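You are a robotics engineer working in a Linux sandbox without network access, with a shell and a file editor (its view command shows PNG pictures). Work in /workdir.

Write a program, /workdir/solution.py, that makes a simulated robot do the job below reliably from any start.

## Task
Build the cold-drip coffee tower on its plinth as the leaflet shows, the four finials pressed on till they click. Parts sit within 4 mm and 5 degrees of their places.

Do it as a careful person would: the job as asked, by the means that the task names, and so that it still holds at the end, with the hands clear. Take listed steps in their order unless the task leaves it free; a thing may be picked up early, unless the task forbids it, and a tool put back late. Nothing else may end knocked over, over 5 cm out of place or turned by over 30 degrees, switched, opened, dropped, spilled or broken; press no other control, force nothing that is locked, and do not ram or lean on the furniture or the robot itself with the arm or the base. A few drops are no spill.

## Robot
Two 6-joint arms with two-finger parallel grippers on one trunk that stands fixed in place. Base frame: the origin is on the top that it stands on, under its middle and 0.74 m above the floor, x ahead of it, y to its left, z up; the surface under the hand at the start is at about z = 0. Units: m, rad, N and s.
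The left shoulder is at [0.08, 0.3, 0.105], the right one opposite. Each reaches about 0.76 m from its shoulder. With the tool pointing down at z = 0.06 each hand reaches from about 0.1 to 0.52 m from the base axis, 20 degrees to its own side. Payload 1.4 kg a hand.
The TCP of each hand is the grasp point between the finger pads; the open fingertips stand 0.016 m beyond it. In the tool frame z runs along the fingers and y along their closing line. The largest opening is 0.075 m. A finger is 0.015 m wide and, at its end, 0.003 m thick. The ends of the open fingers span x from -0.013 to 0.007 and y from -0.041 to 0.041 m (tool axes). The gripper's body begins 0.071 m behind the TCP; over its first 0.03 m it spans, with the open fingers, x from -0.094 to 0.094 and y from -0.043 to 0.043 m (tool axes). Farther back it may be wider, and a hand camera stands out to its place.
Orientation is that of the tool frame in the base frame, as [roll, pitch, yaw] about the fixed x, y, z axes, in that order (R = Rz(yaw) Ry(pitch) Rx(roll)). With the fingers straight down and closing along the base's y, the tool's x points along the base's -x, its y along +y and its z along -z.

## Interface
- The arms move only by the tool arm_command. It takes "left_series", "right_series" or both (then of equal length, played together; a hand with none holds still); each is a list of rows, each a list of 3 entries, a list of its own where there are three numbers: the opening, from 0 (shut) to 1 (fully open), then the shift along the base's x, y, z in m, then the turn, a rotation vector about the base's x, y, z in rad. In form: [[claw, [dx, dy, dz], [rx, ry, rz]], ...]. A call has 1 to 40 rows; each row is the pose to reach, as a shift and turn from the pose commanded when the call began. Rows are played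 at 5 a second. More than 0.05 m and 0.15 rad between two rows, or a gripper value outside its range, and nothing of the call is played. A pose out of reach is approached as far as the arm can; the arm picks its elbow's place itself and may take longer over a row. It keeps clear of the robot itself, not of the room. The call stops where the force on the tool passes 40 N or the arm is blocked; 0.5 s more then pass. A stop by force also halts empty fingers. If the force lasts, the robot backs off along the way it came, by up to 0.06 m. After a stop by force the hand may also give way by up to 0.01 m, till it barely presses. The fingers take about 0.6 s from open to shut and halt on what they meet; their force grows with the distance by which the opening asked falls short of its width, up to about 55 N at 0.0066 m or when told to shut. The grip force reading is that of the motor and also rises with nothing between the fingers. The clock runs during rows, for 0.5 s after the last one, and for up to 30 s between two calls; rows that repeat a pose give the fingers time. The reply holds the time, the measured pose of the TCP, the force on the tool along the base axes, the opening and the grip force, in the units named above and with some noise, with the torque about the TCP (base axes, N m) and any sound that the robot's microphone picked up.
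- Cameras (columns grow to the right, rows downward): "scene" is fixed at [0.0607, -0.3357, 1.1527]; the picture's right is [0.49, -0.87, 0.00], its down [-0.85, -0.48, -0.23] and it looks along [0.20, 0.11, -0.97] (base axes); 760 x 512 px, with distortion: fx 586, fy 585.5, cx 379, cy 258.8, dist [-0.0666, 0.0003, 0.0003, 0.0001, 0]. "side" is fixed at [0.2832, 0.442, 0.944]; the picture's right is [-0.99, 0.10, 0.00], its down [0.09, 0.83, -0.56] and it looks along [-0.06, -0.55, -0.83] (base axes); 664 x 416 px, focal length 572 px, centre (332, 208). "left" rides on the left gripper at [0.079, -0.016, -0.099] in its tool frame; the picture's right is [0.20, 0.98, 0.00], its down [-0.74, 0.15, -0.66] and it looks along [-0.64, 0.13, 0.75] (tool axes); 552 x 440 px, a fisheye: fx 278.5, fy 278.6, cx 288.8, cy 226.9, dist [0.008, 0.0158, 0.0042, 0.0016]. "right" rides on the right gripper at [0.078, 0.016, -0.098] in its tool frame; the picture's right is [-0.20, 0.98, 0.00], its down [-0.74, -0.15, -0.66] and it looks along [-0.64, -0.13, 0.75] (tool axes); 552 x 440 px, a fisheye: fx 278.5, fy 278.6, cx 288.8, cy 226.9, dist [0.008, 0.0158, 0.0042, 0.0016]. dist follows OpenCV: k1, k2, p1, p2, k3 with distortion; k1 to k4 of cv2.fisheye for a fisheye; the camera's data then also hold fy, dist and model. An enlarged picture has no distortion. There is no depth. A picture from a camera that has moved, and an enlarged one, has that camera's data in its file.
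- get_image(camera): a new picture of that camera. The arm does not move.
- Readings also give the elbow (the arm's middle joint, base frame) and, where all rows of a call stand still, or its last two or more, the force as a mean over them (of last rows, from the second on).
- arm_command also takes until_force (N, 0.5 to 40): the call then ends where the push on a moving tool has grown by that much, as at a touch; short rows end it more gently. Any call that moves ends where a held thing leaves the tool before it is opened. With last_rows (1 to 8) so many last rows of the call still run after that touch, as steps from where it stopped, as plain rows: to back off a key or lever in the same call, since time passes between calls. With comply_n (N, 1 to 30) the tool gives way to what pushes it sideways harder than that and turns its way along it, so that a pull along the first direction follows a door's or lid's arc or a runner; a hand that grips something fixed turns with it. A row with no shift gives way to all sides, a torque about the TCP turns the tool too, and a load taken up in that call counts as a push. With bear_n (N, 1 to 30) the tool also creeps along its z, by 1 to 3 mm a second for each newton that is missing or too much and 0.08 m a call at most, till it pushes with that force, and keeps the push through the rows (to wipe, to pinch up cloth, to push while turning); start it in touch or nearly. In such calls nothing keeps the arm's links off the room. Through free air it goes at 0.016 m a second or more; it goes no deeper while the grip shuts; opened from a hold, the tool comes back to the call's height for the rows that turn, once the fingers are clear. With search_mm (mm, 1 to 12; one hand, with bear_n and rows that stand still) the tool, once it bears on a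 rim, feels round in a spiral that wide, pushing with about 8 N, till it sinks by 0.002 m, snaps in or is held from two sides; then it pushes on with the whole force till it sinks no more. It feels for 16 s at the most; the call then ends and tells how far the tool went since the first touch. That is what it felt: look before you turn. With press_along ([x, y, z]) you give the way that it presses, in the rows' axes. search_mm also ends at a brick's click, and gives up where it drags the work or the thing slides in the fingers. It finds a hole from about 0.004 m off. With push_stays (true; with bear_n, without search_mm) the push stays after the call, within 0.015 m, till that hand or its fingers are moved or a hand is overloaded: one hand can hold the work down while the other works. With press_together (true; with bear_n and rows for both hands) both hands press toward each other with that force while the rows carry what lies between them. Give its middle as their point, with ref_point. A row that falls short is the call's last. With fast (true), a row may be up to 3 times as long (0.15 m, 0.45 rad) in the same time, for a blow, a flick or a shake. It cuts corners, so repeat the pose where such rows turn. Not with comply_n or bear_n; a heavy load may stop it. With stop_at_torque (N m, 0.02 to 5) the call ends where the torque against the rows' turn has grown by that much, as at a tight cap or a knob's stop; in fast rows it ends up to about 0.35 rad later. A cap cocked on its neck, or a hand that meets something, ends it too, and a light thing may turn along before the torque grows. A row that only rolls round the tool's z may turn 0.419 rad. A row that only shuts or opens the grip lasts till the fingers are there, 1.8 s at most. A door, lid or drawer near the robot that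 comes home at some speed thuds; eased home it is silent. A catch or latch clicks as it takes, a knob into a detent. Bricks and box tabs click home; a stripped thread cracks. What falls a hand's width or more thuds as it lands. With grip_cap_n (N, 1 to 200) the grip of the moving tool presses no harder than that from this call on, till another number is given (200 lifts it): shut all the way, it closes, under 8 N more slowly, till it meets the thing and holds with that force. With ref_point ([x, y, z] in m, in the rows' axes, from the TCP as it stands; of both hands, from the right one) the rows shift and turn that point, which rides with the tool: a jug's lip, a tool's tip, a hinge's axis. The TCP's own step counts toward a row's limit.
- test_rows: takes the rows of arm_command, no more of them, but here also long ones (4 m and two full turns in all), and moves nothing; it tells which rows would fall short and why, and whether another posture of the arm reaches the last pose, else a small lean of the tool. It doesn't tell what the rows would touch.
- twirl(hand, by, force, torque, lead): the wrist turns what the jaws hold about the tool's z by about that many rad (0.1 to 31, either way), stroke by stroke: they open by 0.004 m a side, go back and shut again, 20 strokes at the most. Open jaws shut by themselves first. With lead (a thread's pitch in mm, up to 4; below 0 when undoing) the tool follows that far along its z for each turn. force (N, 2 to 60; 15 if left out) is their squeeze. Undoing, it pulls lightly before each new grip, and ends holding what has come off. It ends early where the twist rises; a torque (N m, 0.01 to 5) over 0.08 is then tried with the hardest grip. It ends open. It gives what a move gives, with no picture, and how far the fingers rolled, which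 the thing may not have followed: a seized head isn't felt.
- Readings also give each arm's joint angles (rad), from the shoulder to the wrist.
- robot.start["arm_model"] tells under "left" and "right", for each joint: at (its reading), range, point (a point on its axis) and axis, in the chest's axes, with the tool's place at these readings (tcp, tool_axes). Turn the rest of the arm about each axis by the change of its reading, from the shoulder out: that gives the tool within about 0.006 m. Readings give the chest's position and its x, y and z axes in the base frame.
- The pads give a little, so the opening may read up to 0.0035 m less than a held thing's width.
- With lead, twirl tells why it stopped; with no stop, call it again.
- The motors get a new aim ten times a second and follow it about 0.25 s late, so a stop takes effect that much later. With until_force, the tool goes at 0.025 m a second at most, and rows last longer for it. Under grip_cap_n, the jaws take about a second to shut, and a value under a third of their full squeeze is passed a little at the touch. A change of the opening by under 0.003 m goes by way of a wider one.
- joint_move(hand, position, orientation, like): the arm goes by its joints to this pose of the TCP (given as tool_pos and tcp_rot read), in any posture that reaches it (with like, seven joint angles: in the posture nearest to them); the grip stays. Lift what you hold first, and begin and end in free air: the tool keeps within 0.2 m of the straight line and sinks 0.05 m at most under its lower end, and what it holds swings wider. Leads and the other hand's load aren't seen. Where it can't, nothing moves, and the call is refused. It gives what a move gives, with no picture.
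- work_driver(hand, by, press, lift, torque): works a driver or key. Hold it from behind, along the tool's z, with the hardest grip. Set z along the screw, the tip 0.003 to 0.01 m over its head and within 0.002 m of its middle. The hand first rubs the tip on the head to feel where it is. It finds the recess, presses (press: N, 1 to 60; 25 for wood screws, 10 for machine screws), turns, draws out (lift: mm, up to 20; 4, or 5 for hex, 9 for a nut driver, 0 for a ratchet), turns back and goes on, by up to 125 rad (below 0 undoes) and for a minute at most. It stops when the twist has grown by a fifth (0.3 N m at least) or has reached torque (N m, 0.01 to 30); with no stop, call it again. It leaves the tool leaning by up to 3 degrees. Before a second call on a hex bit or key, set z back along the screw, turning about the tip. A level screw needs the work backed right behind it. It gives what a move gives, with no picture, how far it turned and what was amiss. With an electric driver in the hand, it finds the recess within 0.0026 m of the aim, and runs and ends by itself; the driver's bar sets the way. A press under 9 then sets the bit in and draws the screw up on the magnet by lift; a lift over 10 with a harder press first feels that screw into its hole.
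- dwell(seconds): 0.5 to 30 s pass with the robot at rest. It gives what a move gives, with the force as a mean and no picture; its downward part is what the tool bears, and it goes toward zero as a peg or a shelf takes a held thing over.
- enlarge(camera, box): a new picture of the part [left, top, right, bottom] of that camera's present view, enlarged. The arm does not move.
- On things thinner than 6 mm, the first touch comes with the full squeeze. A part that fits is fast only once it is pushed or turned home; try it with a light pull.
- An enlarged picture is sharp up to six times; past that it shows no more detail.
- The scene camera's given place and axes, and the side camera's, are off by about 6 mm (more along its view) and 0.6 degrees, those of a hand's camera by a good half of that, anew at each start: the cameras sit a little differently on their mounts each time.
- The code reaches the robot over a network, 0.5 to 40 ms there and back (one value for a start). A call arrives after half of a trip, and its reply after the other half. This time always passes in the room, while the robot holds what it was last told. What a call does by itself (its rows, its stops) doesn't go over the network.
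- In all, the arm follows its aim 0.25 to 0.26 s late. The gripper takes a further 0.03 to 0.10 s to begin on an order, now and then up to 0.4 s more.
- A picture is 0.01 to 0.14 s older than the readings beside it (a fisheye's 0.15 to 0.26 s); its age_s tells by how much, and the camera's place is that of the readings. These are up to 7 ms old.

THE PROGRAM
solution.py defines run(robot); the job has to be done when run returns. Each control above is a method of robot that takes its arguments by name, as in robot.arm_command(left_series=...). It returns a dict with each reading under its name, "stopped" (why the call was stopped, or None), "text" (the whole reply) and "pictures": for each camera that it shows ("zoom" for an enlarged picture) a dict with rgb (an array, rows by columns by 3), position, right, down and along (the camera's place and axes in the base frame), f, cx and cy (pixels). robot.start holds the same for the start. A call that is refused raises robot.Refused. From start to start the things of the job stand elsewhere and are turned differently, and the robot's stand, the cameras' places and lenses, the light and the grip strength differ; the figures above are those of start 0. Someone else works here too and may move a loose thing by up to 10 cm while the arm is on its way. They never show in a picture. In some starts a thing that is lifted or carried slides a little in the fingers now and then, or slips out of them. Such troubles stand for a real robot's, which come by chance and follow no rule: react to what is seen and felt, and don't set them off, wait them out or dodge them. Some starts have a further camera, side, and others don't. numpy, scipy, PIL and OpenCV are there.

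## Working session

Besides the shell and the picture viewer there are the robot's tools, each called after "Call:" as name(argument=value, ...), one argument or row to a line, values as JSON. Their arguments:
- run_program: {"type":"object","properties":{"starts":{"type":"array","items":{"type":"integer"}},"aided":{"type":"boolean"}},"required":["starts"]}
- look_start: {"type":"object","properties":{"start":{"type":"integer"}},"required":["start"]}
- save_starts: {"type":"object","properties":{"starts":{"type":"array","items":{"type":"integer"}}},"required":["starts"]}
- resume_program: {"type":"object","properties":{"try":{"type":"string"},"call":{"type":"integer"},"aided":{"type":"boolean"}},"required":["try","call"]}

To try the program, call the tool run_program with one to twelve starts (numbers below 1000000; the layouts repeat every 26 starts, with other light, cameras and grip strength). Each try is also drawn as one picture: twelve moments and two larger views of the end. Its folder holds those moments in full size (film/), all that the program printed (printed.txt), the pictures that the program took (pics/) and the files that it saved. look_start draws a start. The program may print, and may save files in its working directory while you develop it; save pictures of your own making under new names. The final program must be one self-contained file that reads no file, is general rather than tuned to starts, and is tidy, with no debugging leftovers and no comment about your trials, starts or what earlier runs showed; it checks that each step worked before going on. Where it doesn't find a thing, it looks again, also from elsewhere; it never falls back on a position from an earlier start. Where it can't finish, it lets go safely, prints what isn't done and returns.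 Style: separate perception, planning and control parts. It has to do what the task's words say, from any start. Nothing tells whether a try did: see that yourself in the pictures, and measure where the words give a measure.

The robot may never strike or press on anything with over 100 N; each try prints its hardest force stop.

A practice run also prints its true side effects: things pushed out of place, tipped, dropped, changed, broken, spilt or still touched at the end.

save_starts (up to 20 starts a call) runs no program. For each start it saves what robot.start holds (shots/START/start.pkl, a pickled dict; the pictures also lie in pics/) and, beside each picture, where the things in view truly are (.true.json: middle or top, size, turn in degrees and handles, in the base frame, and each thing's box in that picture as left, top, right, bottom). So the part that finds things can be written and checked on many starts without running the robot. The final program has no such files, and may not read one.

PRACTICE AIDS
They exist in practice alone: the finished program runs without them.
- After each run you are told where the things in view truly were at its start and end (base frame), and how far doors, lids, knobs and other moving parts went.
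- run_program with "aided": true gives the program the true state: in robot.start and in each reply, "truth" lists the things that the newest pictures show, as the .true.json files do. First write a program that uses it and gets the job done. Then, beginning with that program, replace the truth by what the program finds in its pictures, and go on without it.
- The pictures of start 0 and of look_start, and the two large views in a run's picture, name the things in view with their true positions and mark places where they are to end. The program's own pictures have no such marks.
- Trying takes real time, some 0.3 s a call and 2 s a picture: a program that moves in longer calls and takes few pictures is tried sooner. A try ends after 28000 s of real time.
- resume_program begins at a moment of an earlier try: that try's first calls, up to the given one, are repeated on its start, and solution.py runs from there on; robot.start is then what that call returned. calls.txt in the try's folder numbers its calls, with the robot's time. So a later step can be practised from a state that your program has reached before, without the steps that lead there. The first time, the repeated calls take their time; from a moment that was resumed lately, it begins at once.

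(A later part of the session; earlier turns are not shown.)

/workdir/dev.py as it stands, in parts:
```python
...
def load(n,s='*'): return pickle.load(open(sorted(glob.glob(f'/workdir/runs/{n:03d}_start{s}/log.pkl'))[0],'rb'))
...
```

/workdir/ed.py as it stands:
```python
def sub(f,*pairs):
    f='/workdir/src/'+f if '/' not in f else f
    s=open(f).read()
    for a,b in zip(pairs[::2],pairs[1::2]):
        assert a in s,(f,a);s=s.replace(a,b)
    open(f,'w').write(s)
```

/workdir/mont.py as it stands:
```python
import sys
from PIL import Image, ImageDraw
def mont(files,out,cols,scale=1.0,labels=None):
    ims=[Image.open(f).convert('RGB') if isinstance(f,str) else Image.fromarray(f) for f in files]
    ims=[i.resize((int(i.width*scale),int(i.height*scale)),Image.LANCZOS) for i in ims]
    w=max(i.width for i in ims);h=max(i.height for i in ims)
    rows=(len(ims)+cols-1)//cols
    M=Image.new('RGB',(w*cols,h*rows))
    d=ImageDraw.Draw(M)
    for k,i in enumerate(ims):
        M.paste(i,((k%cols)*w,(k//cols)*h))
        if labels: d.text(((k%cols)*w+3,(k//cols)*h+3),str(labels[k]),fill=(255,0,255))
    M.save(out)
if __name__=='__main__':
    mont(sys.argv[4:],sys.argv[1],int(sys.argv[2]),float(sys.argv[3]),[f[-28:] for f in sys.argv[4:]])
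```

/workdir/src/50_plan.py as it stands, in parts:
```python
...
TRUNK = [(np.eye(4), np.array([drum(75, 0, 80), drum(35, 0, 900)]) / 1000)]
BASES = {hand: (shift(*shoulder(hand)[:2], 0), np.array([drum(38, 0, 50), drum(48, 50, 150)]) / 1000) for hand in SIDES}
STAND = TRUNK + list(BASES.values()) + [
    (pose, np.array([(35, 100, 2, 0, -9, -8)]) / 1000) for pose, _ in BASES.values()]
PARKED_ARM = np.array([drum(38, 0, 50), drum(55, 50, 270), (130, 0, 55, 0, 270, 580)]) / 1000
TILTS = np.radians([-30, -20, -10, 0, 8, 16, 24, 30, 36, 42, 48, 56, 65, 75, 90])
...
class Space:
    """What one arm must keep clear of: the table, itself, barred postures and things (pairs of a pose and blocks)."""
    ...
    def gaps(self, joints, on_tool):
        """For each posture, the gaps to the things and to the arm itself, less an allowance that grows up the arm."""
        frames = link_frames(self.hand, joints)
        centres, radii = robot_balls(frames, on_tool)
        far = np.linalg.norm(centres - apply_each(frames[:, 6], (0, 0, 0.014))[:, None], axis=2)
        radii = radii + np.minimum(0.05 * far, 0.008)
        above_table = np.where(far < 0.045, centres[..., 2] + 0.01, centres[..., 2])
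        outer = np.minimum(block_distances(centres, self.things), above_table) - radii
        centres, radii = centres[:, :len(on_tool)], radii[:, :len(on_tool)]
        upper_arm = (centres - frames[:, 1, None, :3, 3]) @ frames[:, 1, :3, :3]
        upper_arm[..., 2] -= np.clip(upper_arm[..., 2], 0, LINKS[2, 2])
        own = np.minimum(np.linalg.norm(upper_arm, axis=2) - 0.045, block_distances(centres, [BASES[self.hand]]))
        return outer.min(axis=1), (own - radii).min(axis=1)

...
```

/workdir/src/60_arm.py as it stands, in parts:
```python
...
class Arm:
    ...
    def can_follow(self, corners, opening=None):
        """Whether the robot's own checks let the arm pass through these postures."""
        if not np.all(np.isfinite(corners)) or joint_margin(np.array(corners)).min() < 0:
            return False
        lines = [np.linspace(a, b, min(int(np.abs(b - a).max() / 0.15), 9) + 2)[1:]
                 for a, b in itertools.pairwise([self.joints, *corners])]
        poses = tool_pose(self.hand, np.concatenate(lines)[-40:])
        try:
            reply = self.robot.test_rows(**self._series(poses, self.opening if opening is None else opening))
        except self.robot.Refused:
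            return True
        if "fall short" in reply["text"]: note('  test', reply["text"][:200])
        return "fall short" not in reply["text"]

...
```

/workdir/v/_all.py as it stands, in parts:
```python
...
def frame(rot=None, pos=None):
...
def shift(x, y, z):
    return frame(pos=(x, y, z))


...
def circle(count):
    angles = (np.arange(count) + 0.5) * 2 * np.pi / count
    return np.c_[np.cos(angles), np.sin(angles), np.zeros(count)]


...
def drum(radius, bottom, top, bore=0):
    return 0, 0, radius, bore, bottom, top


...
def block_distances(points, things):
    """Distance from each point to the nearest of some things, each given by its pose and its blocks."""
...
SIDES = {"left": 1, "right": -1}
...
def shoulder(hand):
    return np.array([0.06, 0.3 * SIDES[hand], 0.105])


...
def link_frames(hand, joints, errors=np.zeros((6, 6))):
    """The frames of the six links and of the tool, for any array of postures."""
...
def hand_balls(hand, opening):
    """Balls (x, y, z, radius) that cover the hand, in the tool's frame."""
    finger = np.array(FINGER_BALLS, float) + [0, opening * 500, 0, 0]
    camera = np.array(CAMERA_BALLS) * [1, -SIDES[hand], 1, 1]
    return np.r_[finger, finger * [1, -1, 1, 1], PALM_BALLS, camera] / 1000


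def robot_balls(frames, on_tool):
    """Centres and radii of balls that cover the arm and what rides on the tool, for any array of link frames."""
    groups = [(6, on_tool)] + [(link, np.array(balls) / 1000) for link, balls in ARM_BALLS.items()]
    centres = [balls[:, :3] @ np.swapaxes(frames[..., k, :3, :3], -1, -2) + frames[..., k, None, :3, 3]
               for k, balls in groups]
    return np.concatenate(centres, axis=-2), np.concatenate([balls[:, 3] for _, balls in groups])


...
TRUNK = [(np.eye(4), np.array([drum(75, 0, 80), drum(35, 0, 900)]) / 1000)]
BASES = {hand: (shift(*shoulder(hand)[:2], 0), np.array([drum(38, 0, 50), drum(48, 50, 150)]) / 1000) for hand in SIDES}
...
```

Call:
run_program(
  starts=[0,1,2,3,4,5,6,7],
  aided=true,
)

```text
start 0: the program ran to its end; ended at 44 s after 274 calls; force stops 0; side effects: none; picture: runs/015_start0/film.png
truly, at the start (base frame, m): wooden leg middle [0.359, 0.138, 0.062], turned -83.0 degrees; brass post middle [0.412, 0.144, 0.058], turned -83.0 degrees; wooden leg middle [0.365, 0.087, 0.062], turned -83.0 degrees; brass post middle [0.419, 0.093, 0.058], turned -83.0 degrees; wooden leg middle [0.371, 0.035, 0.062], turned -83.0 degrees; brass post middle [0.425, 0.041, 0.058], turned -83.0 degrees; wooden leg middle [0.377, -0.017, 0.062], turned -83.0 degrees; brass post middle [0.431, -0.01, 0.058], turned -83.0 degrees; tower shelf middle [0.206, -0.035, 0.005], turned -8.0 degrees; tower shelf middle [0.198, 0.122, 0.005], turned -42.0 degrees; carafe middle [0.234, -0.358, 0.031], turned -11.0 degrees; narrow coffee cylinder middle [0.154, -0.384, 0.033], turned 79.0 degrees; wide water flask middle [0.421, -0.206, 0.036], turned -157.0 degrees; drip filter middle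 [0.052, -0.458, 0.03], turned 19.0 degrees; valve needle middle [0.41, -0.065, 0.057], turned -83.0 degrees; flask lid middle [0.396, -0.654, 0.012], turned 8.0 degrees
truly, at the end (base frame, m): wooden leg middle [0.359, 0.138, 0.062], turned -83.0 degrees; brass post middle [0.412, 0.144, 0.058], turned -83.0 degrees; wooden leg middle [0.365, 0.087, 0.062], turned -83.0 degrees; brass post middle [0.419, 0.093, 0.058], turned -83.0 degrees; wooden leg middle [0.371, 0.035, 0.062], turned -83.0 degrees; brass post middle [0.425, 0.041, 0.058], turned -83.0 degrees; wooden leg middle [0.377, -0.017, 0.062], turned -83.0 degrees; brass post middle [0.431, -0.01, 0.058], turned -83.0 degrees; tower shelf middle [0.206, -0.035, 0.005], turned -8.0 degrees; tower shelf middle [0.198, 0.122, 0.005], turned -42.0 degrees; carafe middle [0.234, -0.358, 0.031], turned -11.0 degrees; narrow coffee cylinder middle [0.154, -0.384, 0.033], turned 79.0 degrees; wide water flask middle [0.421, -0.206, 0.036], turned -157.0 degrees; drip filter middle [0.052, -0.458, 0.03], turned 19.0 degrees; valve needle middle [0.41, -0.065, 0.057], turned -83.0 degrees; flask lid middle [0.396, -0.654, 0.012], turned 8.0 degrees
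True True
True True

start 1: the program ran to its end; ended at 38 s after 274 calls; force stops 0; side effects: none; picture: runs/015_start1/film.png
truly, at the start (base frame, m): wooden leg middle [0.428, 0.352, 0.062], turned -104.0 degrees; brass post middle [0.481, 0.34, 0.058], turned -104.0 degrees; wooden leg middle [0.416, 0.302, 0.062], turned -104.0 degrees; brass post middle [0.469, 0.289, 0.058], turned -104.0 degrees; wooden leg middle [0.404, 0.251, 0.062], turned -104.0 degrees; brass post middle [0.456, 0.239, 0.058], turned -104.0 degrees; wooden leg middle [0.391, 0.201, 0.062], turned -104.0 degrees; brass post middle [0.444, 0.188, 0.058], turned -104.0 degrees; tower shelf middle [0.146, 0.175, 0.005], turned -165.0 degrees; tower shelf middle [0.265, 0.31, 0.005], turned 81.0 degrees; carafe middle [0.428, -0.315, 0.031], turned 108.0 degrees; narrow coffee cylinder middle [0.443, -0.473, 0.033], turned 111.0 degrees; wide water flask middle [0.136, -0.145, 0.036], turned 43.0 degrees; drip filter middle [0.219, -0.483, 0.03], turned 68.0 degrees; valve needle middle [0.405, 0.144, 0.057], turned -104.0 degrees; flask lid middle [0.331, -0.379, 0.012], turned -16.0 degrees
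truly, at the end (base frame, m): wooden leg middle [0.428, 0.352, 0.062], turned -104.0 degrees; brass post middle [0.481, 0.34, 0.058], turned -104.0 degrees; wooden leg middle [0.416, 0.302, 0.062], turned -104.0 degrees; brass post middle [0.469, 0.289, 0.058], turned -104.0 degrees; wooden leg middle [0.404, 0.251, 0.062], turned -104.0 degrees; brass post middle [0.456, 0.239, 0.058], turned -104.0 degrees; wooden leg middle [0.391, 0.201, 0.062], turned -104.0 degrees; brass post middle [0.444, 0.188, 0.058], turned -104.0 degrees; tower shelf middle [0.146, 0.175, 0.005], turned -165.0 degrees; tower shelf middle [0.265, 0.31, 0.005], turned 81.0 degrees; carafe middle [0.428, -0.315, 0.031], turned 108.0 degrees; narrow coffee cylinder middle [0.443, -0.473, 0.033], turned 111.0 degrees; wide water flask middle [0.136, -0.145, 0.036], turned 43.0 degrees; drip filter middle [0.219, -0.483, 0.03], turned 68.0 degrees; valve needle middle [0.405, 0.144, 0.057], turned -104.0 degrees; flask lid middle [0.331, -0.379, 0.012], turned -16.0 degrees
True True
True True

start 2: the program ran to its end; ended at 36 s after 274 calls; force stops 0; side effects: none; picture: runs/015_start2/film.png
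truly, at the start (base frame, m): wooden leg middle [0.343, 0.058, 0.062], turned -72.0 degrees; brass post middle [0.395, 0.074, 0.058], turned -72.0 degrees; wooden leg middle [0.359, 0.008, 0.062], turned -72.0 degrees; brass post middle [0.411, 0.025, 0.058], turned -72.0 degrees; wooden leg middle [0.375, -0.041, 0.062], turned -72.0 degrees; brass post middle [0.426, -0.025, 0.058], turned -72.0 degrees; wooden leg middle [0.391, -0.091, 0.062], turned -72.0 degrees; brass post middle [0.442, -0.074, 0.058], turned -72.0 degrees; tower shelf middle [0.049, -0.164, 0.005], turned 0.0 degrees; tower shelf middle [0.134, 0.001, 0.005], turned -25.0 degrees; carafe middle [0.271, -0.618, 0.031], turned -177.0 degrees; narrow coffee cylinder middle [0.166, -0.607, 0.033], turned -97.0 degrees; wide water flask middle [0.144, -0.454, 0.036], turned 4.0 degrees; drip filter middle [0.443, -0.282, 0.03], turned 18.0 degrees; valve needle middle [0.432, -0.132, 0.057], turned -72.0 degrees; flask lid middle [0.218, -0.731, 0.012], turned -141.0 degrees
truly, at the end (base frame, m): wooden leg middle [0.343, 0.058, 0.062], turned -72.0 degrees; brass post middle [0.395, 0.074, 0.058], turned -72.0 degrees; wooden leg middle [0.359, 0.008, 0.062], turned -72.0 degrees; brass post middle [0.411, 0.025, 0.058], turned -72.0 degrees; wooden leg middle [0.375, -0.041, 0.062], turned -72.0 degrees; brass post middle [0.426, -0.025, 0.058], turned -72.0 degrees; wooden leg middle [0.391, -0.091, 0.062], turned -72.0 degrees; brass post middle [0.442, -0.074, 0.058], turned -72.0 degrees; tower shelf middle [0.049, -0.164, 0.005], turned 0.0 degrees; tower shelf middle [0.134, 0.001, 0.005], turned -25.0 degrees; carafe middle [0.271, -0.618, 0.031], turned -177.0 degrees; narrow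 coffee cylinder middle [0.166, -0.607, 0.033], turned -97.0 degrees; wide water flask middle [0.144, -0.454, 0.036], turned 4.0 degrees; drip filter middle [0.443, -0.282, 0.03], turned 18.0 degrees; valve needle middle [0.432, -0.132, 0.057], turned -72.0 degrees; flask lid middle [0.218, -0.731, 0.012], turned -141.0 degrees
True True
True True

start 3: the program ran to its end; ended at 37 s after 274 calls; force stops 0; side effects: none; picture: runs/015_start3/film.png
truly, at the start (base frame, m): wooden leg middle [0.245, 0.446, 0.062], turned -101.0 degrees; brass post middle [0.298, 0.435, 0.058], turned -101.0 degrees; wooden leg middle [0.236, 0.395, 0.062], turned -101.0 degrees; brass post middle [0.289, 0.384, 0.058], turned -101.0 degrees; wooden leg middle [0.226, 0.344, 0.062], turned -101.0 degrees; brass post middle [0.279, 0.333, 0.058], turned -101.0 degrees; wooden leg middle [0.216, 0.293, 0.062], turned -101.0 degrees; brass post middle [0.269, 0.282, 0.058], turned -101.0 degrees; tower shelf middle [0.4, 0.386, 0.005], turned 100.0 degrees; tower shelf middle [0.112, 0.452, 0.005], turned 99.0 degrees; carafe middle [0.097, 0.043, 0.031], turned 104.0 degrees; narrow coffee cylinder middle [0.385, -0.017, 0.033], turned -168.0 degrees; wide water flask middle [0.118, -0.056, 0.036], turned 127.0 degrees; drip filter middle [0.173, -0.174, 0.03], turned 143.0 degrees; valve needle middle [0.232, 0.236, 0.057], turned -101.0 degrees; flask lid middle [0.333, -0.166, 0.012], turned 27.0 degrees
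truly, at the end (base frame, m): wooden leg middle [0.245, 0.446, 0.062], turned -101.0 degrees; brass post middle [0.298, 0.435, 0.058], turned -101.0 degrees; wooden leg middle [0.236, 0.395, 0.062], turned -101.0 degrees; brass post middle [0.289, 0.384, 0.058], turned -101.0 degrees; wooden leg middle [0.226, 0.344, 0.062], turned -101.0 degrees; brass post middle [0.279, 0.333, 0.058], turned -101.0 degrees; wooden leg middle [0.216, 0.293, 0.062], turned -101.0 degrees; brass post middle [0.269, 0.282, 0.058], turned -101.0 degrees; tower shelf middle [0.4, 0.386, 0.005], turned 100.0 degrees; tower shelf middle [0.112, 0.452, 0.005], turned 99.0 degrees; carafe middle [0.097, 0.043, 0.031], turned 104.0 degrees; narrow coffee cylinder middle [0.385, -0.017, 0.033], turned -168.0 degrees; wide water flask middle [0.118, -0.056, 0.036], turned 127.0 degrees; drip filter middle [0.173, -0.174, 0.03], turned 143.0 degrees; valve needle middle [0.232, 0.236, 0.057], turned -101.0 degrees; flask lid middle [0.333, -0.166, 0.012], turned 27.0 degrees
True True
True True

start 4: the program ran to its end; ended at 40 s after 274 calls; force stops 0; side effects: none; picture: runs/015_start4/film.png
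truly, at the start (base frame, m): wooden leg middle [0.414, 0.048, 0.062], turned -92.0 degrees; brass post middle [0.468, 0.046, 0.058], turned -92.0 degrees; wooden leg middle [0.412, -0.004, 0.062], turned -92.0 degrees; brass post middle [0.466, -0.006, 0.058], turned -92.0 degrees; wooden leg middle [0.41, -0.056, 0.062], turned -92.0 degrees; brass post middle [0.464, -0.058, 0.058], turned -92.0 degrees; wooden leg middle [0.408, -0.108, 0.062], turned -92.0 degrees; brass post middle [0.462, -0.11, 0.058], turned -92.0 degrees; tower shelf middle [0.308, -0.015, 0.005], turned -107.0 degrees; tower shelf middle [0.127, 0.177, 0.005], turned -97.0 degrees; carafe middle [0.3, -0.569, 0.031], turned 10.0 degrees; narrow coffee cylinder middle [0.116, -0.129, 0.033], turned 113.0 degrees; wide water flask middle [0.359, -0.446, 0.036], turned 43.0 degrees; drip filter middle [0.357, -0.305, 0.03], turned 13.0 degrees; valve needle middle [0.433, -0.161, 0.057], turned -92.0 degrees; flask lid middle [0.102, -0.461, 0.012], turned 53.0 degrees
truly, at the end (base frame, m): wooden leg middle [0.414, 0.048, 0.062], turned -92.0 degrees; brass post middle [0.468, 0.046, 0.058], turned -92.0 degrees; wooden leg middle [0.412, -0.004, 0.062], turned -92.0 degrees; brass post middle [0.466, -0.006, 0.058], turned -92.0 degrees; wooden leg middle [0.41, -0.056, 0.062], turned -92.0 degrees; brass post middle [0.464, -0.058, 0.058], turned -92.0 degrees; wooden leg middle [0.408, -0.108, 0.062], turned -92.0 degrees; brass post middle [0.462, -0.11, 0.058], turned -92.0 degrees; tower shelf middle [0.308, -0.015, 0.005], turned -107.0 degrees; tower shelf middle [0.127, 0.177, 0.005], turned -97.0 degrees; carafe middle [0.3, -0.569, 0.031], turned 10.0 degrees; narrow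 coffee cylinder middle [0.116, -0.129, 0.033], turned 113.0 degrees; wide water flask middle [0.359, -0.446, 0.036], turned 43.0 degrees; drip filter middle [0.357, -0.305, 0.03], turned 13.0 degrees; valve needle middle [0.433, -0.161, 0.057], turned -92.0 degrees; flask lid middle [0.102, -0.461, 0.012], turned 53.0 degrees
True True
True True

start 5: the program ran to its end; ended at 36 s after 274 calls; force stops 0; side effects: none; picture: runs/015_start5/film.png
truly, at the start (base frame, m): wooden leg middle [0.344, 0.299, 0.062], turned -92.0 degrees; brass post middle [0.398, 0.296, 0.058], turned -92.0 degrees; wooden leg middle [0.342, 0.247, 0.062], turned -92.0 degrees; brass post middle [0.396, 0.244, 0.058], turned -92.0 degrees; wooden leg middle [0.34, 0.195, 0.062], turned -92.0 degrees; brass post middle [0.393, 0.192, 0.058], turned -92.0 degrees; wooden leg middle [0.337, 0.143, 0.062], turned -92.0 degrees; brass post middle [0.391, 0.141, 0.058], turned -92.0 degrees; tower shelf middle [0.402, -0.08, 0.005], turned 20.0 degrees; tower shelf middle [0.191, 0.257, 0.005], turned 53.0 degrees; carafe middle [0.588, -0.329, 0.031], turned -24.0 degrees; narrow coffee cylinder middle [0.131, -0.066, 0.033], turned 38.0 degrees; wide water flask middle [0.369, -0.368, 0.036], turned -97.0 degrees; drip filter middle [0.259, -0.523, 0.03], turned -67.0 degrees; valve needle middle [0.362, 0.09, 0.057], turned -92.0 degrees; flask lid middle [0.169, -0.248, 0.012], turned 86.0 degrees
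truly, at the end (base frame, m): wooden leg middle [0.344, 0.299, 0.062], turned -92.0 degrees; brass post middle [0.398, 0.296, 0.058], turned -92.0 degrees; wooden leg middle [0.342, 0.247, 0.062], turned -92.0 degrees; brass post middle [0.396, 0.244, 0.058], turned -92.0 degrees; wooden leg middle [0.34, 0.195, 0.062], turned -92.0 degrees; brass post middle [0.393, 0.192, 0.058], turned -92.0 degrees; wooden leg middle [0.337, 0.143, 0.062], turned -92.0 degrees; brass post middle [0.391, 0.141, 0.058], turned -92.0 degrees; tower shelf middle [0.402, -0.08, 0.005], turned 20.0 degrees; tower shelf middle [0.191, 0.257, 0.005], turned 53.0 degrees; carafe middle [0.588, -0.329, 0.031], turned -24.0 degrees; narrow coffee cylinder middle [0.131, -0.066, 0.033], turned 38.0 degrees; wide water flask middle [0.369, -0.368, 0.036], turned -97.0 degrees; drip filter middle [0.259, -0.523, 0.03], turned -67.0 degrees; valve needle middle [0.362, 0.09, 0.057], turned -92.0 degrees; flask lid middle [0.169, -0.248, 0.012], turned 86.0 degrees
True True
True True

start 6: the program ran to its end; ended at 44 s after 274 calls; force stops 0; side effects: none; picture: runs/015_start6/film.png
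truly, at the start (base frame, m): wooden leg middle [0.346, 0.278, 0.062], turned -78.0 degrees; brass post middle [0.398, 0.289, 0.058], turned -78.0 degrees; wooden leg middle [0.357, 0.227, 0.062], turned -78.0 degrees; brass post middle [0.409, 0.238, 0.058], turned -78.0 degrees; wooden leg middle [0.368, 0.176, 0.062], turned -78.0 degrees; brass post middle [0.421, 0.188, 0.058], turned -78.0 degrees; wooden leg middle [0.379, 0.125, 0.062], turned -78.0 degrees; brass post middle [0.432, 0.137, 0.058], turned -78.0 degrees; tower shelf middle [0.246, 0.094, 0.005], turned -98.0 degrees; tower shelf middle [0.146, 0.047, 0.005], turned -100.0 degrees; carafe middle [0.327, -0.422, 0.031], turned 2.0 degrees; narrow coffee cylinder middle [0.386, -0.6, 0.033], turned -141.0 degrees; wide water flask middle [0.494, -0.428, 0.036], turned -14.0 degrees; drip filter middle [0.391, -0.174, 0.03], turned 60.0 degrees; valve needle middle [0.416, 0.08, 0.057], turned -78.0 degrees; flask lid middle [0.157, -0.525, 0.012], turned -121.0 degrees
truly, at the end (base frame, m): wooden leg middle [0.346, 0.278, 0.062], turned -78.0 degrees; brass post middle [0.398, 0.289, 0.058], turned -78.0 degrees; wooden leg middle [0.357, 0.227, 0.062], turned -78.0 degrees; brass post middle [0.409, 0.238, 0.058], turned -78.0 degrees; wooden leg middle [0.368, 0.176, 0.062], turned -78.0 degrees; brass post middle [0.421, 0.188, 0.058], turned -78.0 degrees; wooden leg middle [0.379, 0.125, 0.062], turned -78.0 degrees; brass post middle [0.432, 0.137, 0.058], turned -78.0 degrees; tower shelf middle [0.246, 0.094, 0.005], turned -98.0 degrees; tower shelf middle [0.146, 0.047, 0.005], turned -100.0 degrees; carafe middle [0.327, -0.422, 0.031], turned 2.0 degrees; narrow coffee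 cylinder middle [0.386, -0.6, 0.033], turned -141.0 degrees; wide water flask middle [0.494, -0.428, 0.036], turned -14.0 degrees; drip filter middle [0.391, -0.174, 0.03], turned 60.0 degrees; valve needle middle [0.416, 0.08, 0.057], turned -78.0 degrees; flask lid middle [0.157, -0.525, 0.012], turned -121.0 degrees
True True
True True

start 7: the program ran to its end; ended at 38 s after 274 calls; force stops 0; side effects: none; picture: runs/015_start7/film.png
truly, at the start (base frame, m): wooden leg middle [0.322, 0.149, 0.062], turned -97.0 degrees; brass post middle [0.376, 0.142, 0.058], turned -97.0 degrees; wooden leg middle [0.315, 0.097, 0.062], turned -97.0 degrees; brass post middle [0.369, 0.091, 0.058], turned -97.0 degrees; wooden leg middle [0.309, 0.046, 0.062], turned -97.0 degrees; brass post middle [0.362, 0.039, 0.058], turned -97.0 degrees; wooden leg middle [0.302, -0.006, 0.062], turned -97.0 degrees; brass post middle [0.356, -0.013, 0.058], turned -97.0 degrees; tower shelf middle [0.054, -0.113, 0.005], turned -21.0 degrees; tower shelf middle [0.132, 0.092, 0.005], turned -35.0 degrees; carafe middle [0.532, -0.517, 0.031], turned -27.0 degrees; narrow coffee cylinder middle [0.403, -0.602, 0.033], turned -98.0 degrees; wide water flask middle [0.334, -0.702, 0.036], turned 143.0 degrees; drip filter middle [0.426, -0.342, 0.03], turned 140.0 degrees; valve needle middle [0.322, -0.061, 0.057], turned -97.0 degrees; flask lid middle [0.207, -0.387, 0.012], turned 70.0 degrees
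truly, at the end (base frame, m): wooden leg middle [0.322, 0.149, 0.062], turned -97.0 degrees; brass post middle [0.376, 0.142, 0.058], turned -97.0 degrees; wooden leg middle [0.315, 0.097, 0.062], turned -97.0 degrees; brass post middle [0.369, 0.091, 0.058], turned -97.0 degrees; wooden leg middle [0.309, 0.046, 0.062], turned -97.0 degrees; brass post middle [0.362, 0.039, 0.058], turned -97.0 degrees; wooden leg middle [0.302, -0.006, 0.062], turned -97.0 degrees; brass post middle [0.356, -0.013, 0.058], turned -97.0 degrees; tower shelf middle [0.054, -0.113, 0.005], turned -21.0 degrees; tower shelf middle [0.132, 0.092, 0.005], turned -35.0 degrees; carafe middle [0.532, -0.517, 0.031], turned -27.0 degrees; narrow coffee cylinder middle [0.403, -0.602, 0.033], turned -98.0 degrees; wide water flask middle [0.334, -0.702, 0.036], turned 143.0 degrees; drip filter middle [0.426, -0.342, 0.03], turned 140.0 degrees; valve needle middle [0.322, -0.061, 0.057], turned -97.0 degrees; flask lid middle [0.207, -0.387, 0.012], turned 70.0 degrees
True True
True True
```

```bash
cd /workdir; cat > j3.py <<'E'
from dev import *
import re,collections
D=[d for f in sorted(glob.glob('runs/015_*/keep.pkl')) for d in pickle.load(open(f,'rb'))]
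print(len(D),collections.Counter(re.sub(r'[\d.]+','',re.search(r'\(row \d+: ([^;]*)',d['text']).group(1)) if 'fall short' in d.get('text','') else d.get('refused',d.get('text'))[:50] for d in D))
B=[]
for d in D:
    m=re.search(r'\(row (\d+): ([^;]*); short by ([\d.]+)',d.get('text',''))
    if m and 'body' in m.group(2):
        k=int(m.group(1))-1-d['lead']
        if k>=1: B.append((d['hand'],d['q'][k-1],d['q'][k],d['opening'],d['pole'],float(m.group(3))))
pickle.dump((D,B),open('v/keep.pkl','wb'))
print(len(B))
G=[]
for h,a,b,o,p,s in B:
    q=(a+b)/2;F=link_frames(h,q[None]);on=hand_balls(h,o);c,r=robot_balls(F,on)
    c,r=c[0],r
    n=len(on)
    ua=(c[:n]-F[0,1,:3,3])@F[0,1,:3,:3];ua[:,2]-=np.clip(ua[:,2],0,.264)
    g=[block_distances(c,TRUNK)-r,block_distances(c[:n],[BASES[h]])-r[:n],np.linalg.norm(ua,axis=1)-.045-r[:n]]
    G.append([x.min() for x in g]+[x.argmin() for x in g]+[s])
G=np.array(G);k=G[:,:3].argmin(1)
for j in range(3):
    x=G[k==j];print(j,len(x),np.percentile(x[:,j]*1000,[1,10,25,50,75,90,99]).round(),collections.Counter(x[:,3+j].astype(int)).most_common(8))
print(np.percentile(G[:,6],[10,50,90,99]));print(np.round(hand_balls('right',.075)[-21:]*1000).astype(int).tolist(),len(hand_balls('right',.075)))
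E
python3 j3.py
```

```text
2080 Counter({"the arm would meet the robot's body": 1778, 'every row is in reach': 225, 'the arm would meet the other arm': 39, 'joint  at its end ( is at the shoulder)': 38})
1479
0 286 [-58. -36. -28. -21. -12.   9.  35.] [(np.int64(70), 54), (np.int64(83), 37), (np.int64(22), 24), (np.int64(49), 17), (np.int64(26), 13), (np.int64(56), 10), (np.int64(54), 9), (np.int64(14), 8)]
1 72 [-15.  -9.  -6.  -0.   7.  28.  56.] [(np.int64(70), 42), (np.int64(49), 5), (np.int64(63), 4), (np.int64(26), 3), (np.int64(48), 3), (np.int64(65), 3), (np.int64(21), 2), (np.int64(22), 2)]
2 1121 [-18.  -8.  -3.   4.  18.  32.  55.] [(np.int64(70), 398), (np.int64(53), 142), (np.int64(26), 131), (np.int64(65), 84), (np.int64(63), 82), (np.int64(25), 33), (np.int64(52), 27), (np.int64(51), 20)]
[0.003 0.006 0.008 0.008]
[[-80, -29, -68, 17], [-80, 0, -68, 17], [-80, 29, -68, 17], [-55, -29, -68, 17], [-55, 0, -68, 17], [-55, 29, -68, 17], [-30, -29, -68, 17], [-30, 0, -68, 17], [-30, 29, -68, 17], [-4, -29, -68, 17], [-4, 0, -68, 17], [-4, 29, -68, 17], [-44, 0, -100, 33], [-44, 0, -130, 33], [-44, 0, -166, 36], [-86, 0, -95, 17], [87, 16, -108, 19], [62, 12, -110, 10], [42, 9, -112, 10], [22, 6, -114, 10], [2, 3, -116, 10]] 75
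```

```bash
cd /workdir && cat > j4.py <<'E'
from dev import *
from scipy.optimize import least_squares
import re
D,B=pickle.load(open('v/keep.pkl','rb'))
# mirror left into right
def mir(h,q): return q*([-1,1,1,1,-1,-1] if h=='left' else 1)
Q=np.array([mir(h,(a+b)/2) for h,a,b,o,p,s in B]);O=np.array([b[3] for b in B])
rng=np.random.default_rng(0);FQ=[];FO=[]
for d in D:
    m=re.search(r'\(row (\d+)',d.get('text',''));k=int(m.group(1))-1-d['lead'] if m else len(d['q'])
    if k>3: FQ.append(mir(d['hand'],d['q'][k-1 if not m else rng.integers(0,k-1)]));FO.append(d['opening'])
n=len(Q);F=link_frames('right',np.r_[Q,FQ]);O=np.r_[O,FO]
S0=np.array([(0,2,12,4),(0,10,-45,14),(-80,14,-50,14),(-80,29,-68,17),(-80,-29,-68,17),(-4,29,-68,17),(-4,-29,-68,17),(-44,0,-100,33),(-44,0,-166,36),(87,16,-108,19),(50,10,-110,10)],float)
C0=np.array([(0,0,0,0,0,900,20),(60,-300,0,60,-300,110,45),(0,0,0,0,0,264,45),(0,0,0,0,0,50,50)],float)
def dist(x,full=False):
    S=x[:S0.size].reshape(-1,4);C=x[S0.size:].reshape(-1,7)
    P=np.repeat(S[None,:,:3],len(F),0);P[:,:3,1]+=O[:,None]*500
    P=np.concatenate([P,P[:,:3]*[1,-1,1]],1);r=np.r_[S[:,3],S[:3,3]]
    W=P@F[:,6,:3,:3].transpose(0,2,1)+F[:,6,None,:3,3]*1000
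    U=(W-F[:,1,None,:3,3]*1000)@F[:,1,:3,:3]
    out=[]
    for j,c in enumerate(C):
        X=(U if j==2 else W)-c[:3];a=c[3:6]-c[:3];t=np.clip(X@a/(a@a),0,1)
        out.append(np.linalg.norm(X-t[...,None]*a,axis=2)-c[6]-r)
    out=np.array(out).transpose(1,0,2)
    return out if full else out.reshape(len(F),-1)
x0=np.r_[S0.ravel(),C0.ravel()]
def res(x,T):
    d=dist(x);m=d.min(1);m=m-T*np.log(np.exp(-(d-m[:,None])/T).sum(1))
    return np.r_[m[:n],np.minimum(m[n:]-2,0),0.05*(x-x0)]
x=x0
for T in (4,1.5,.5):
    x=least_squares(res,x,args=(T,),loss='soft_l1',f_scale=3,max_nfev=25).x
    m=dist(x).min(1);print(T,np.percentile(m[:n],[1,5,25,50,75,95,99]).round(1),(m[n:]<0).mean())
print(x[:S0.size].reshape(-1,4).round(),x[S0.size:].reshape(-1,7).round(),sep='\n')
d=dist(x,1)[:n];k=d.reshape(n,-1).argmin(1);print(np.bincount(k,minlength=d[0].size).reshape(d[0].shape))
pickle.dump(x,open('v/keepfit.pkl','wb'))
E
time python3 j4.py
```

```text
4 [-17.1  -6.8  -0.7   1.7   4.7  11.   28.4] 0.06855791962174941
1.5 [-9.  -3.6 -0.5  1.   2.5  7.4 17.4] 0.09810874704491726
0.5 [-9.8 -3.  -0.5  0.7  1.9  6.4 13.2] 0.12588652482269502
[[ -10.    2.  -20.   11.]
 [ -32.  -20. -150.    9.]
 [ -70.   12.  -55.   11.]
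 [ -66.   48.  -86.   12.]
 [ -44.   -1. -163.   10.]
 [ -44.    7. -167.   10.]
 [ -40.   -9. -156.   10.]
 [ -76.    1. -165.   32.]
 [ -32.  -58. -187.   23.]
 [ -26.    1. -198.   12.]
 [ -33.    5. -168.   13.]]
[[ -90.  -82.   19.  114.   30.  883.   -8.]
 [  38. -278.   10.   61. -299.  106.   62.]
 [ 135.    4.  -12.  244.   -9.  231.   -7.]
 [  10.   31.   36.    3.   -4.   58.   54.]]
[[  2   0   1   3   0   0   0  10  10   6   0   1   0   0]
 [  3   0   0   7   0   0   0   0   6   0   0   6   0   6]
 [  0  15   0   0 314 182  94 149  45 254 191   0  21   0]
 [ 97   0  27   9   0   0   0   1   0   0   0   6   0  13]]
real	1m30.698s
user	1m16.030s
sys	0m13.610s
```

```bash
cd /workdir && cat > j5.py <<'E'
from dev import *
D,B=pickle.load(open('v/keep.pkl','rb'))
def mir(h,q): return q*([-1,1,1,1,-1,-1] if h=='left' else 1)
Q=np.array([mir(h,(a+b)/2) for h,a,b,o,p,s in B]);pole=np.array([b[4] for b in B])
F=link_frames('right',Q);W=F[:,4,:3,3]-shoulder('right');rad=W[:,0]*np.cos(Q[:,0])+W[:,1]*np.sin(Q[:,0])
W3=F[:,3,:3,3]-shoulder('right');rad3=W3[:,0]*np.cos(Q[:,0])+W3[:,1]*np.sin(Q[:,0])
im=np.full((900,1350,3),255,np.uint8)
def plot(k,x,y,c,name,xr,yr):
    ox,oy=k%3*450,k//3*450
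    for a,b,v,p in zip(x,y,c,pole):
        col=cv2.applyColorMap(np.uint8([[np.clip(v,0,1)*255]]),cv2.COLORMAP_JET)[0,0].tolist()
        if not p: cv2.circle(im,(int(ox+20+410*(a-xr[0])/(xr[1]-xr[0])),int(oy+430-410*(b-yr[0])/(yr[1]-yr[0]))),2,col,-1)
    cv2.rectangle(im,(ox+20,oy+20),(ox+430,oy+430),(0,0,0));cv2.putText(im,f'{name} x{xr} y{yr}',(ox+20,oy+15),0,.4,(0,0,0))
plot(0,Q[:,3],Q[:,2],abs(Q[:,5])/2,'J3,J2 col J5',(0,1.6),(2,3.1))
plot(1,Q[:,1],Q[:,2],Q[:,3]/1.6,'J1,J2 col J3',(-1.5,.5),(2,3.1))
plot(2,Q[:,5],Q[:,2],Q[:,3]/1.6,'J5,J2 col J3',(-2.1,2.1),(2,3.1))
plot(3,rad,W[:,2],abs(Q[:,5])/2,'wrist r,z col J5',(0,.25),(0,.35))
plot(4,Q[:,4],Q[:,2],Q[:,3]/1.6,'J4,J2 col J3',(-1,1),(2,3.1))
plot(5,Q[:,0],rad,abs(Q[:,5])/2,'J0,r col J5',(-2.6,2.6),(0,.25))
cv2.imwrite('v/a.png',im)
E
python3 j5.py
```

```text
(no output)
```

View /workdir/v/a.png

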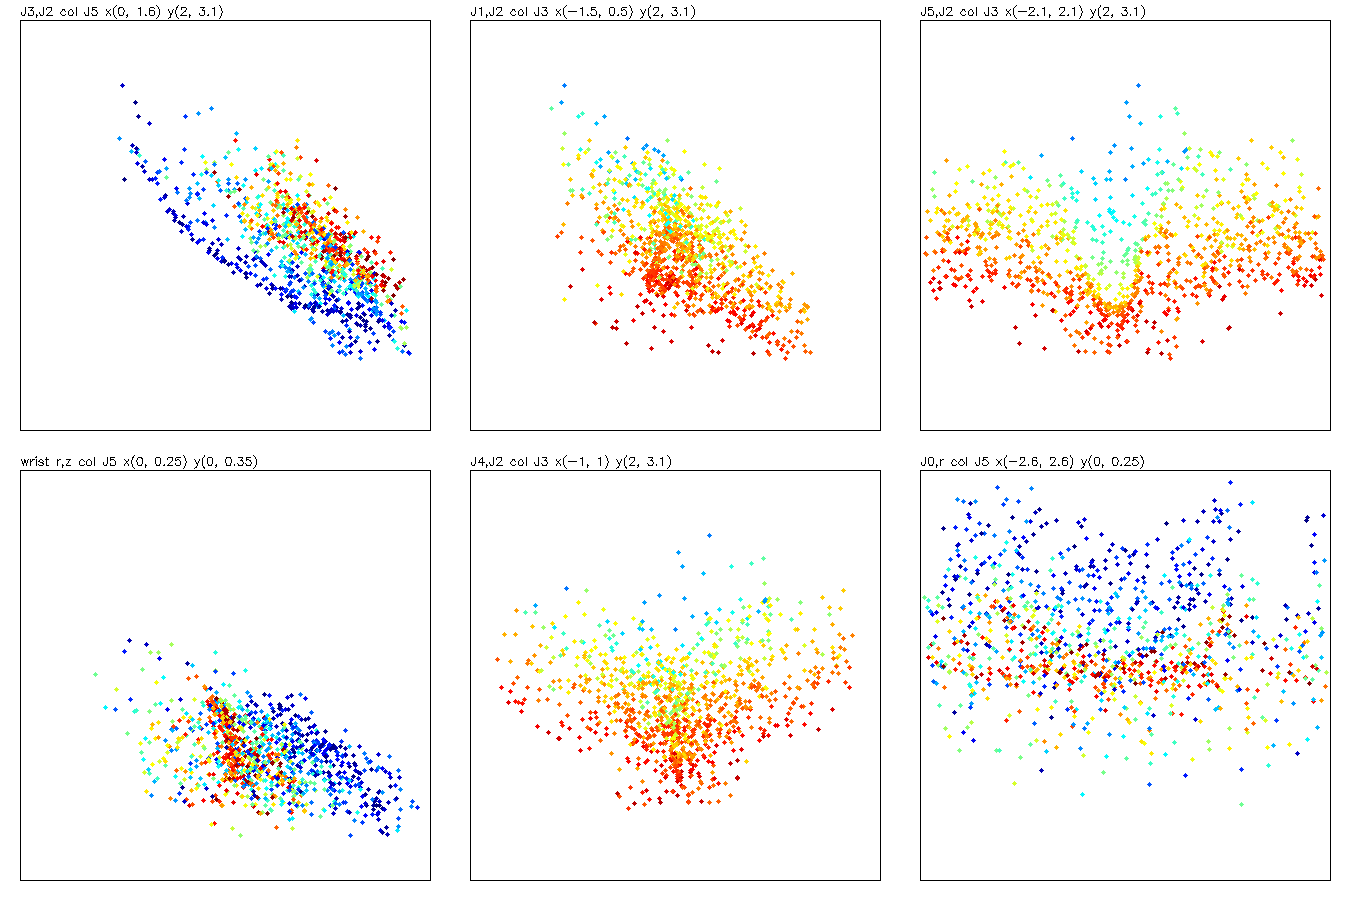

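```bash
cd /workdir && cat > j4.py <<'E'
from dev import *
from scipy.optimize import least_squares
import re
D,B=pickle.load(open('v/keep.pkl','rb'))
def mir(h,q): return q*([-1,1,1,1,-1,-1] if h=='left' else 1)
Q=np.array([mir(h,(a+b)/2) for h,a,b,o,p,s in B]);O=np.array([b[3] for b in B])
rng=np.random.default_rng(0);FQ=[];FO=[]
for d in D:
    m=re.search(r'\(row (\d+)',d.get('text',''));k=int(m.group(1))-1-d['lead'] if m else len(d['q'])
    if k>3 and not m: FQ.append(mir(d['hand'],d['q'][k-1]));FO.append(d['opening'])
n=len(Q);F=link_frames('right',np.r_[Q,FQ]);O=np.r_[O,FO]
S0=np.array([(0,2,12,4),(0,10,-45,14),(-80,14,-50,14),(-80,29,-68,17),(-80,-29,-68,17),(-4,29,-68,17),(-4,-29,-68,17),(-44,0,-100,33),(-44,0,-166,36),(87,16,-108,19),(50,10,-110,10)],float)
# boxes: frame(-1 world), centre, half, radius
FR=[-1,-1,-1,0,1,-1]
C0=np.array([(0,0,450,0,0,450,20),(60,-300,30,10,10,30,45),(60,-300,10,35,100,10,15),(10,0,0,10,10,10,50),(0,0,132,0,0,132,45),(0,0,25,0,0,25,50)],float)
def dist(x,full=False):
    S=x[:S0.size].reshape(-1,4);C=x[S0.size:].reshape(-1,7)
    P=np.repeat(S[None,:,:3],len(F),0);P[:,:3,1]+=O[:,None]*500
    P=np.concatenate([P,P[:,:3]*[1,-1,1]],1);r=np.r_[S[:,3],S[:3,3]]
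    W=P@F[:,6,:3,:3].transpose(0,2,1)+F[:,6,None,:3,3]*1000
    U={-1:W,**{k:(W-F[:,k,None,:3,3]*1000)@F[:,k,:3,:3] for k in (0,1)}}
    out=[np.sqrt((np.maximum(np.abs(U[f]-c[:3])-np.abs(c[3:6]),0)**2).sum(2))-c[6]-r for f,c in zip(FR,C)]
    out=np.array(out).transpose(1,0,2)
    return out if full else out.reshape(len(F),-1)
x0=np.r_[S0.ravel(),(C0+[0,0,0,1,1,1,0]).ravel()]
def res(x,T,w):
    d=dist(x);m=d.min(1);m=m-T*np.log(np.exp(-(d-m[:,None])/T).sum(1))
    e=np.r_[m[:n],np.minimum(m[n:]-2,0)];e=e/(1+(e/3)**2)**.25
    return np.r_[e,w*(x-x0)]
x=x0
for T,w in ((3,1.),(1.5,.4),(.5,.15)):
    x=least_squares(res,x,args=(T,w),max_nfev=20).x
    m=dist(x).min(1);print(T,np.percentile(m[:n],[1,5,25,50,75,95,99]).round(1),(m[n:]<0).mean())
print(x[:S0.size].reshape(-1,4).round(),x[S0.size:].reshape(-1,7).round(),sep='\n')
d=dist(x,1)[:n];k=d.reshape(n,-1).argmin(1);print(np.bincount(k,minlength=d[0].size).reshape(d[0].shape))
pickle.dump(x,open('v/keepfit.pkl','wb'))
E
time python3 j4.py
```

```text
3 [-12.1  -6.9  -2.1   0.8   3.6  10.4  21.8] 0.16
1.5 [-12.1  -6.7  -2.2   0.2   2.9  10.4  18. ] 0.12444444444444444
0.5 [-12.6  -6.7  -2.3   0.1   2.8  10.4  18. ] 0.1111111111111111
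[[   2.    7.    8.    3.]
 [   2.   14.  -37.    2.]
 [ -63.   10.  -46.   10.]
 [ -76.   37.  -66.   27.]
 [ -73.  -36.  -65.   28.]
 [ -13.   33.  -53.   30.]
 [  -8.  -49.  -59.   15.]
 [ -44.   -0. -100.   33.]
 [ -41.   -4. -163.   27.]
 [  86.   17. -111.   13.]
 [  56.    9. -109.    7.]]
[[ -22.   -4.  450.    0.   -6.  451.   15.]
 [  57. -300.   30.    5.   10.   31.   39.]
 [  59. -298.   23.   20.   90.   24.   20.]
 [   9.    0.   -2.   10.    0.    0.   50.]
 [  -3.   -6.  133.   -0.    8.  132.   41.]
 [ -10.    1.   25.    3.    0.   26.   56.]]
[[  0   0   0  19   7   3   2   0   0  23   0   0   0   0]
 [  0   0   0   0   0   0   0   0   0   1   0   0   0   0]
 [ 97   6   6  13  12  54  28   0   0  23   1 114  23   6]
 [ 11   8   2  40  44 162 186   0   0 142  10  22  21   8]
 [  2   0   0   0   0   0  22   0   0 164   0   2   2   0]
 [ 40   2  10  35  18  52   3   0   0  27   0   5   0   1]]
real	0m39.628s
user	0m33.073s
sys	0m6.527s
```

```bash
cd /workdir && python3 - <<'E'
from ed import sub
sub('50_plan.py','''BASES = {hand: (shift(*shoulder(hand)[:2], 0), np.array([drum(38, 0, 50), drum(48, 50, 150)]) / 1000) for hand in SIDES}
STAND = TRUNK + list(BASES.values()) + [
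    (pose, np.array([(35, 100, 2, 0, -9, -8)]) / 1000) for pose, _ in BASES.values()]
''','''BASES = {hand: (shift(*shoulder(hand)[:2], 0), np.array([(14, 84, 24, 0, 0, 60), drum(52, 60, 135)]) / 1000)
         for hand in SIDES}
STAND = TRUNK + list(BASES.values())
GUARD_BALLS = np.array([(x, y, z, 28) for x, z in ((-75, -66), (-11, -55)) for y in (-35, 35)]) / 1000
''',
'''        """For each posture, the gaps to the things and to the arm itself, less an allowance that grows up the arm."""
''','''        """For each posture, the gap to the things (less an allowance that grows up the arm) and to the arm itself."""
''',
'''        radii = radii + np.minimum(0.05 * far, 0.008)
        above_table = np.where(far < 0.045, centres[..., 2] + 0.01, centres[..., 2])
        outer = np.minimum(block_distances(centres, self.things), above_table) - radii
        centres, radii = centres[:, :len(on_tool)], radii[:, :len(on_tool)]
        upper_arm''','''        above_table = np.where(far < 0.045, centres[..., 2] + 0.01, centres[..., 2])
        outer = np.minimum(block_distances(centres, self.things), above_table) - radii - np.minimum(0.05 * far, 0.008)
        guarded = np.r_[on_tool, GUARD_BALLS]
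        centres, radii = (part[..., :len(guarded), :] for part in robot_balls(frames, guarded))
        upper_arm''','''        centres, radii = (part[..., :len(guarded), :] for part in robot_balls(frames, guarded))
''','''        centres = robot_balls(frames, guarded)[0][:, :len(guarded)]
''',
'np.linalg.norm(upper_arm, axis=2) - 0.045','np.linalg.norm(upper_arm, axis=2) - 0.04','(own - radii).min(axis=1)','(own - guarded[:, 3]).min(axis=1)')
E
cat > j6.py <<'E'
from dev import *
D,B=pickle.load(open('v/keep.pkl','rb'))
g=[]
for h,a,b,o,p,s in B:
    S=Space(h,[]);ou,ow=S.gaps(((a+b)/2)[None],hand_balls(h,o));c,r=robot_balls(link_frames(h,(a+b)/2),hand_balls(h,o))
    g.append((ow[0],(block_distances(c,TRUNK)-r).min()))
g=np.array(g)*1000;k=g[:,1]>0
print(k.sum(),np.percentile(g[k,0],[1,5,25,50,75,95,99]).round(1))
E
python3 j6.py; grep -n "STAND\|BASES" src/*.py | cut -c1-170
```

```text
1236 [-13.2 -10.1  -2.4   1.6   6.4  13.2  48.8]
src/46_find.py:89:        things = [apply(pose, corners_of(blocks)) for pose, blocks in STAND] + [
src/50_plan.py:4:BASES = {hand: (shift(*shoulder(hand)[:2], 0), np.array([(14, 84, 24, 0, 0, 60), drum(52, 60, 135)]) / 1000)
src/50_plan.py:6:STAND = TRUNK + list(BASES.values())
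src/50_plan.py:35:        own = np.minimum(np.linalg.norm(upper_arm, axis=2) - 0.04, block_distances(centres, [BASES[self.hand]]))
src/55_steps.py:51:    gaps = block_distances(points, things + STAND) - kind.radius
src/70_hand.py:31:        mate = BASES[self.mate.name][0] @ spin(self.mate.parking[0]), PARKED_ARM
```

```bash
cd /workdir && awk '$1>=262 && $1<=335' runs/014_start37/notes.txt | grep -v "settle" | cut -c1-130 | head -42; echo; awk '$1>=280 && $1<=315' runs/014_start35/notes.txt | grep "before\|entered" | cut -c1-130; grep -v "see \|settle" runs/014_start33/notes.txt | tail -12 | cut -c1-150
```

```text
262     see ri wooden leg 0.92 260 [-0.1  0.8 -1.5] [-1.  0.  0.]
266   grip wooden leg 0.0154 58.1
267     see ri wooden leg* 0.89 231 [ 0.4 -0.   0.5] [-12.   3.   3.]
269     see ri wooden leg* 0.90 231 [-0. -0. -0.] [-5.  5. -0.]
273     see ri wooden leg* 0.70 231 [ 0.3 -0.7 -0. ] [-7. -2.  0.]
274     see ri plinth 0.71 624 [-1.  -0.6  0.6] [-5.  7. -2.]
276     see ri wooden leg* 0.75 231 [ 0.5 -0.  -0.1] [-2.  0. -0.]
277     see ri plinth 0.71 579 [-0.2 -0.6  0.1] [-1.  5. -3.]
278     see le plinth 0.70 564 [-0.3 -0.6  0.1] [-2.  0. -1.]
278     see le wooden leg* 0.87 135 [ 0.3 -1.  -0.6] [ 0.  2. -0.]
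278   second view True
283   before belief-truth held [-1.1 -2.5 -0.3] support [nan nan nan]
284   entered -2.5 [ -0.9   0.    2.5  61.9 -20.1  -7.5]
286     see ri wooden leg* 0.69 231 [-0.5 -0.7  0. ] [-7.  6.  1.]
287     see ri plinth 0.71 580 [-0.2 -0.2  0.1] [-1.  3. -3.]
288     see le plinth 0.69 568 [-0.1 -0.2  0. ] [-1. -0.  0.]
288     see le wooden leg* 0.88 134 [ 0.7 -0.8 -0.5] [ 1. -4. -0.]
288   second view True
291   before belief-truth held [-0.8 -2.9 -0.4] support [nan nan nan]
292   entered -3.0 [ -0.5   0.8   3.   57.7 -39.1 -11. ]
294     see ri wooden leg* 0.74 231 [-0.3 -0.2  0.1] [-3.  2.  0.]
295     see ri plinth 0.71 570 [-0.6  0.3  0.1] [-1.  3. -1.]
296     see le plinth 0.71 555 [0.3 0.1 0.2] [-0. -0.  0.]
296     see le wooden leg* 0.86 135 [ 0.6 -0.5 -0.5] [ 1. -1. -0.]
296   second view True
300   before belief-truth held [-0.1 -2.6 -1. ] support [nan nan nan]
301   entered -1.1 [ -4.3  -3.9   1.1  51.6 -23.9   1.7]
303     see ri wooden leg* 0.80 231 [-0.   0.1  0. ] [ 0.  1. -0.]
304     see ri plinth 0.70 583 [ 0.2 -0.5  0.1] [-2.  3. -2.]
305     see le plinth 0.71 562 [-0.1  0.1  0.1] [-0.  0. -0.]
305     see le wooden leg* 0.84 135 [ 0.8 -0.4 -0.4] [ 1. -1. -0.]
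305   second view True
307   before belief-truth held [-0.3 -2.6 -0.6] support [nan nan nan]
308   entered -1.3 [ -4.   -2.3   1.3  43.8 -11.8  -7.6]
310     see ri wooden leg* 0.75 231 [-0.2  0.1  0. ] [ 0.  4. -0.]
311     see ri plinth 0.72 567 [-0.3 -0.2  0. ] [-1.  2.  1.]
312     see le plinth 0.69 569 [-0.1  0.1  0.1] [-1.  0. -0.]
312     see le wooden leg* 0.90 133 [ 0.4 -0.6 -0.1] [ 2. -5.  0.]
312   second view True
315   before belief-truth held [-0.2 -2.5 -0.6] support [nan nan nan]
316   entered -1.2 [ -3.9  -2.5   1.2  34.2 -20.6  20.8]
318     see ri wooden leg* 0.70 225 [-1.4 -0.6  0. ] [-7. 12.  1.]

291   before belief-truth held [-4.3 -0.9  1.4] support [nan nan nan]
292   entered -0.3 [ -0.2  -0.    0.3   3.4 -23.4   3.2]
300   before belief-truth held [-3.3 -0.1  0.5] support [nan nan nan]
301   entered 0.9 [ -0.5   1.   -0.9   5.1 -11.2  26.7]
310   before belief-truth held [-4.4  0.1  1.2] support [nan nan nan]
311   entered -7.9 [  0.5  -1.5   7.9 -10.  -12.7  19.5]
2003   down [  0.8   2.6  -8.1 -11.7   9.4   5.3] [0.5, -1.0, 0.6]
2004   down [ -2.    1.7  -5.9 -19.8  36.6   7.3] [-0.1, -0.3, 3.8]
2005 MISHAP the lid does not go in
2008 Traceback (most recent call last):
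  File "solution.py", line 2222, in run
    b.build()
    ~~~~~~~^^
  File "solution.py", line 2090, in build
    raise Stuck(f"the {step.kind.name} could not be seated")
<run_path>.Stuck: the lid could not be seated

2015   heard thud
```

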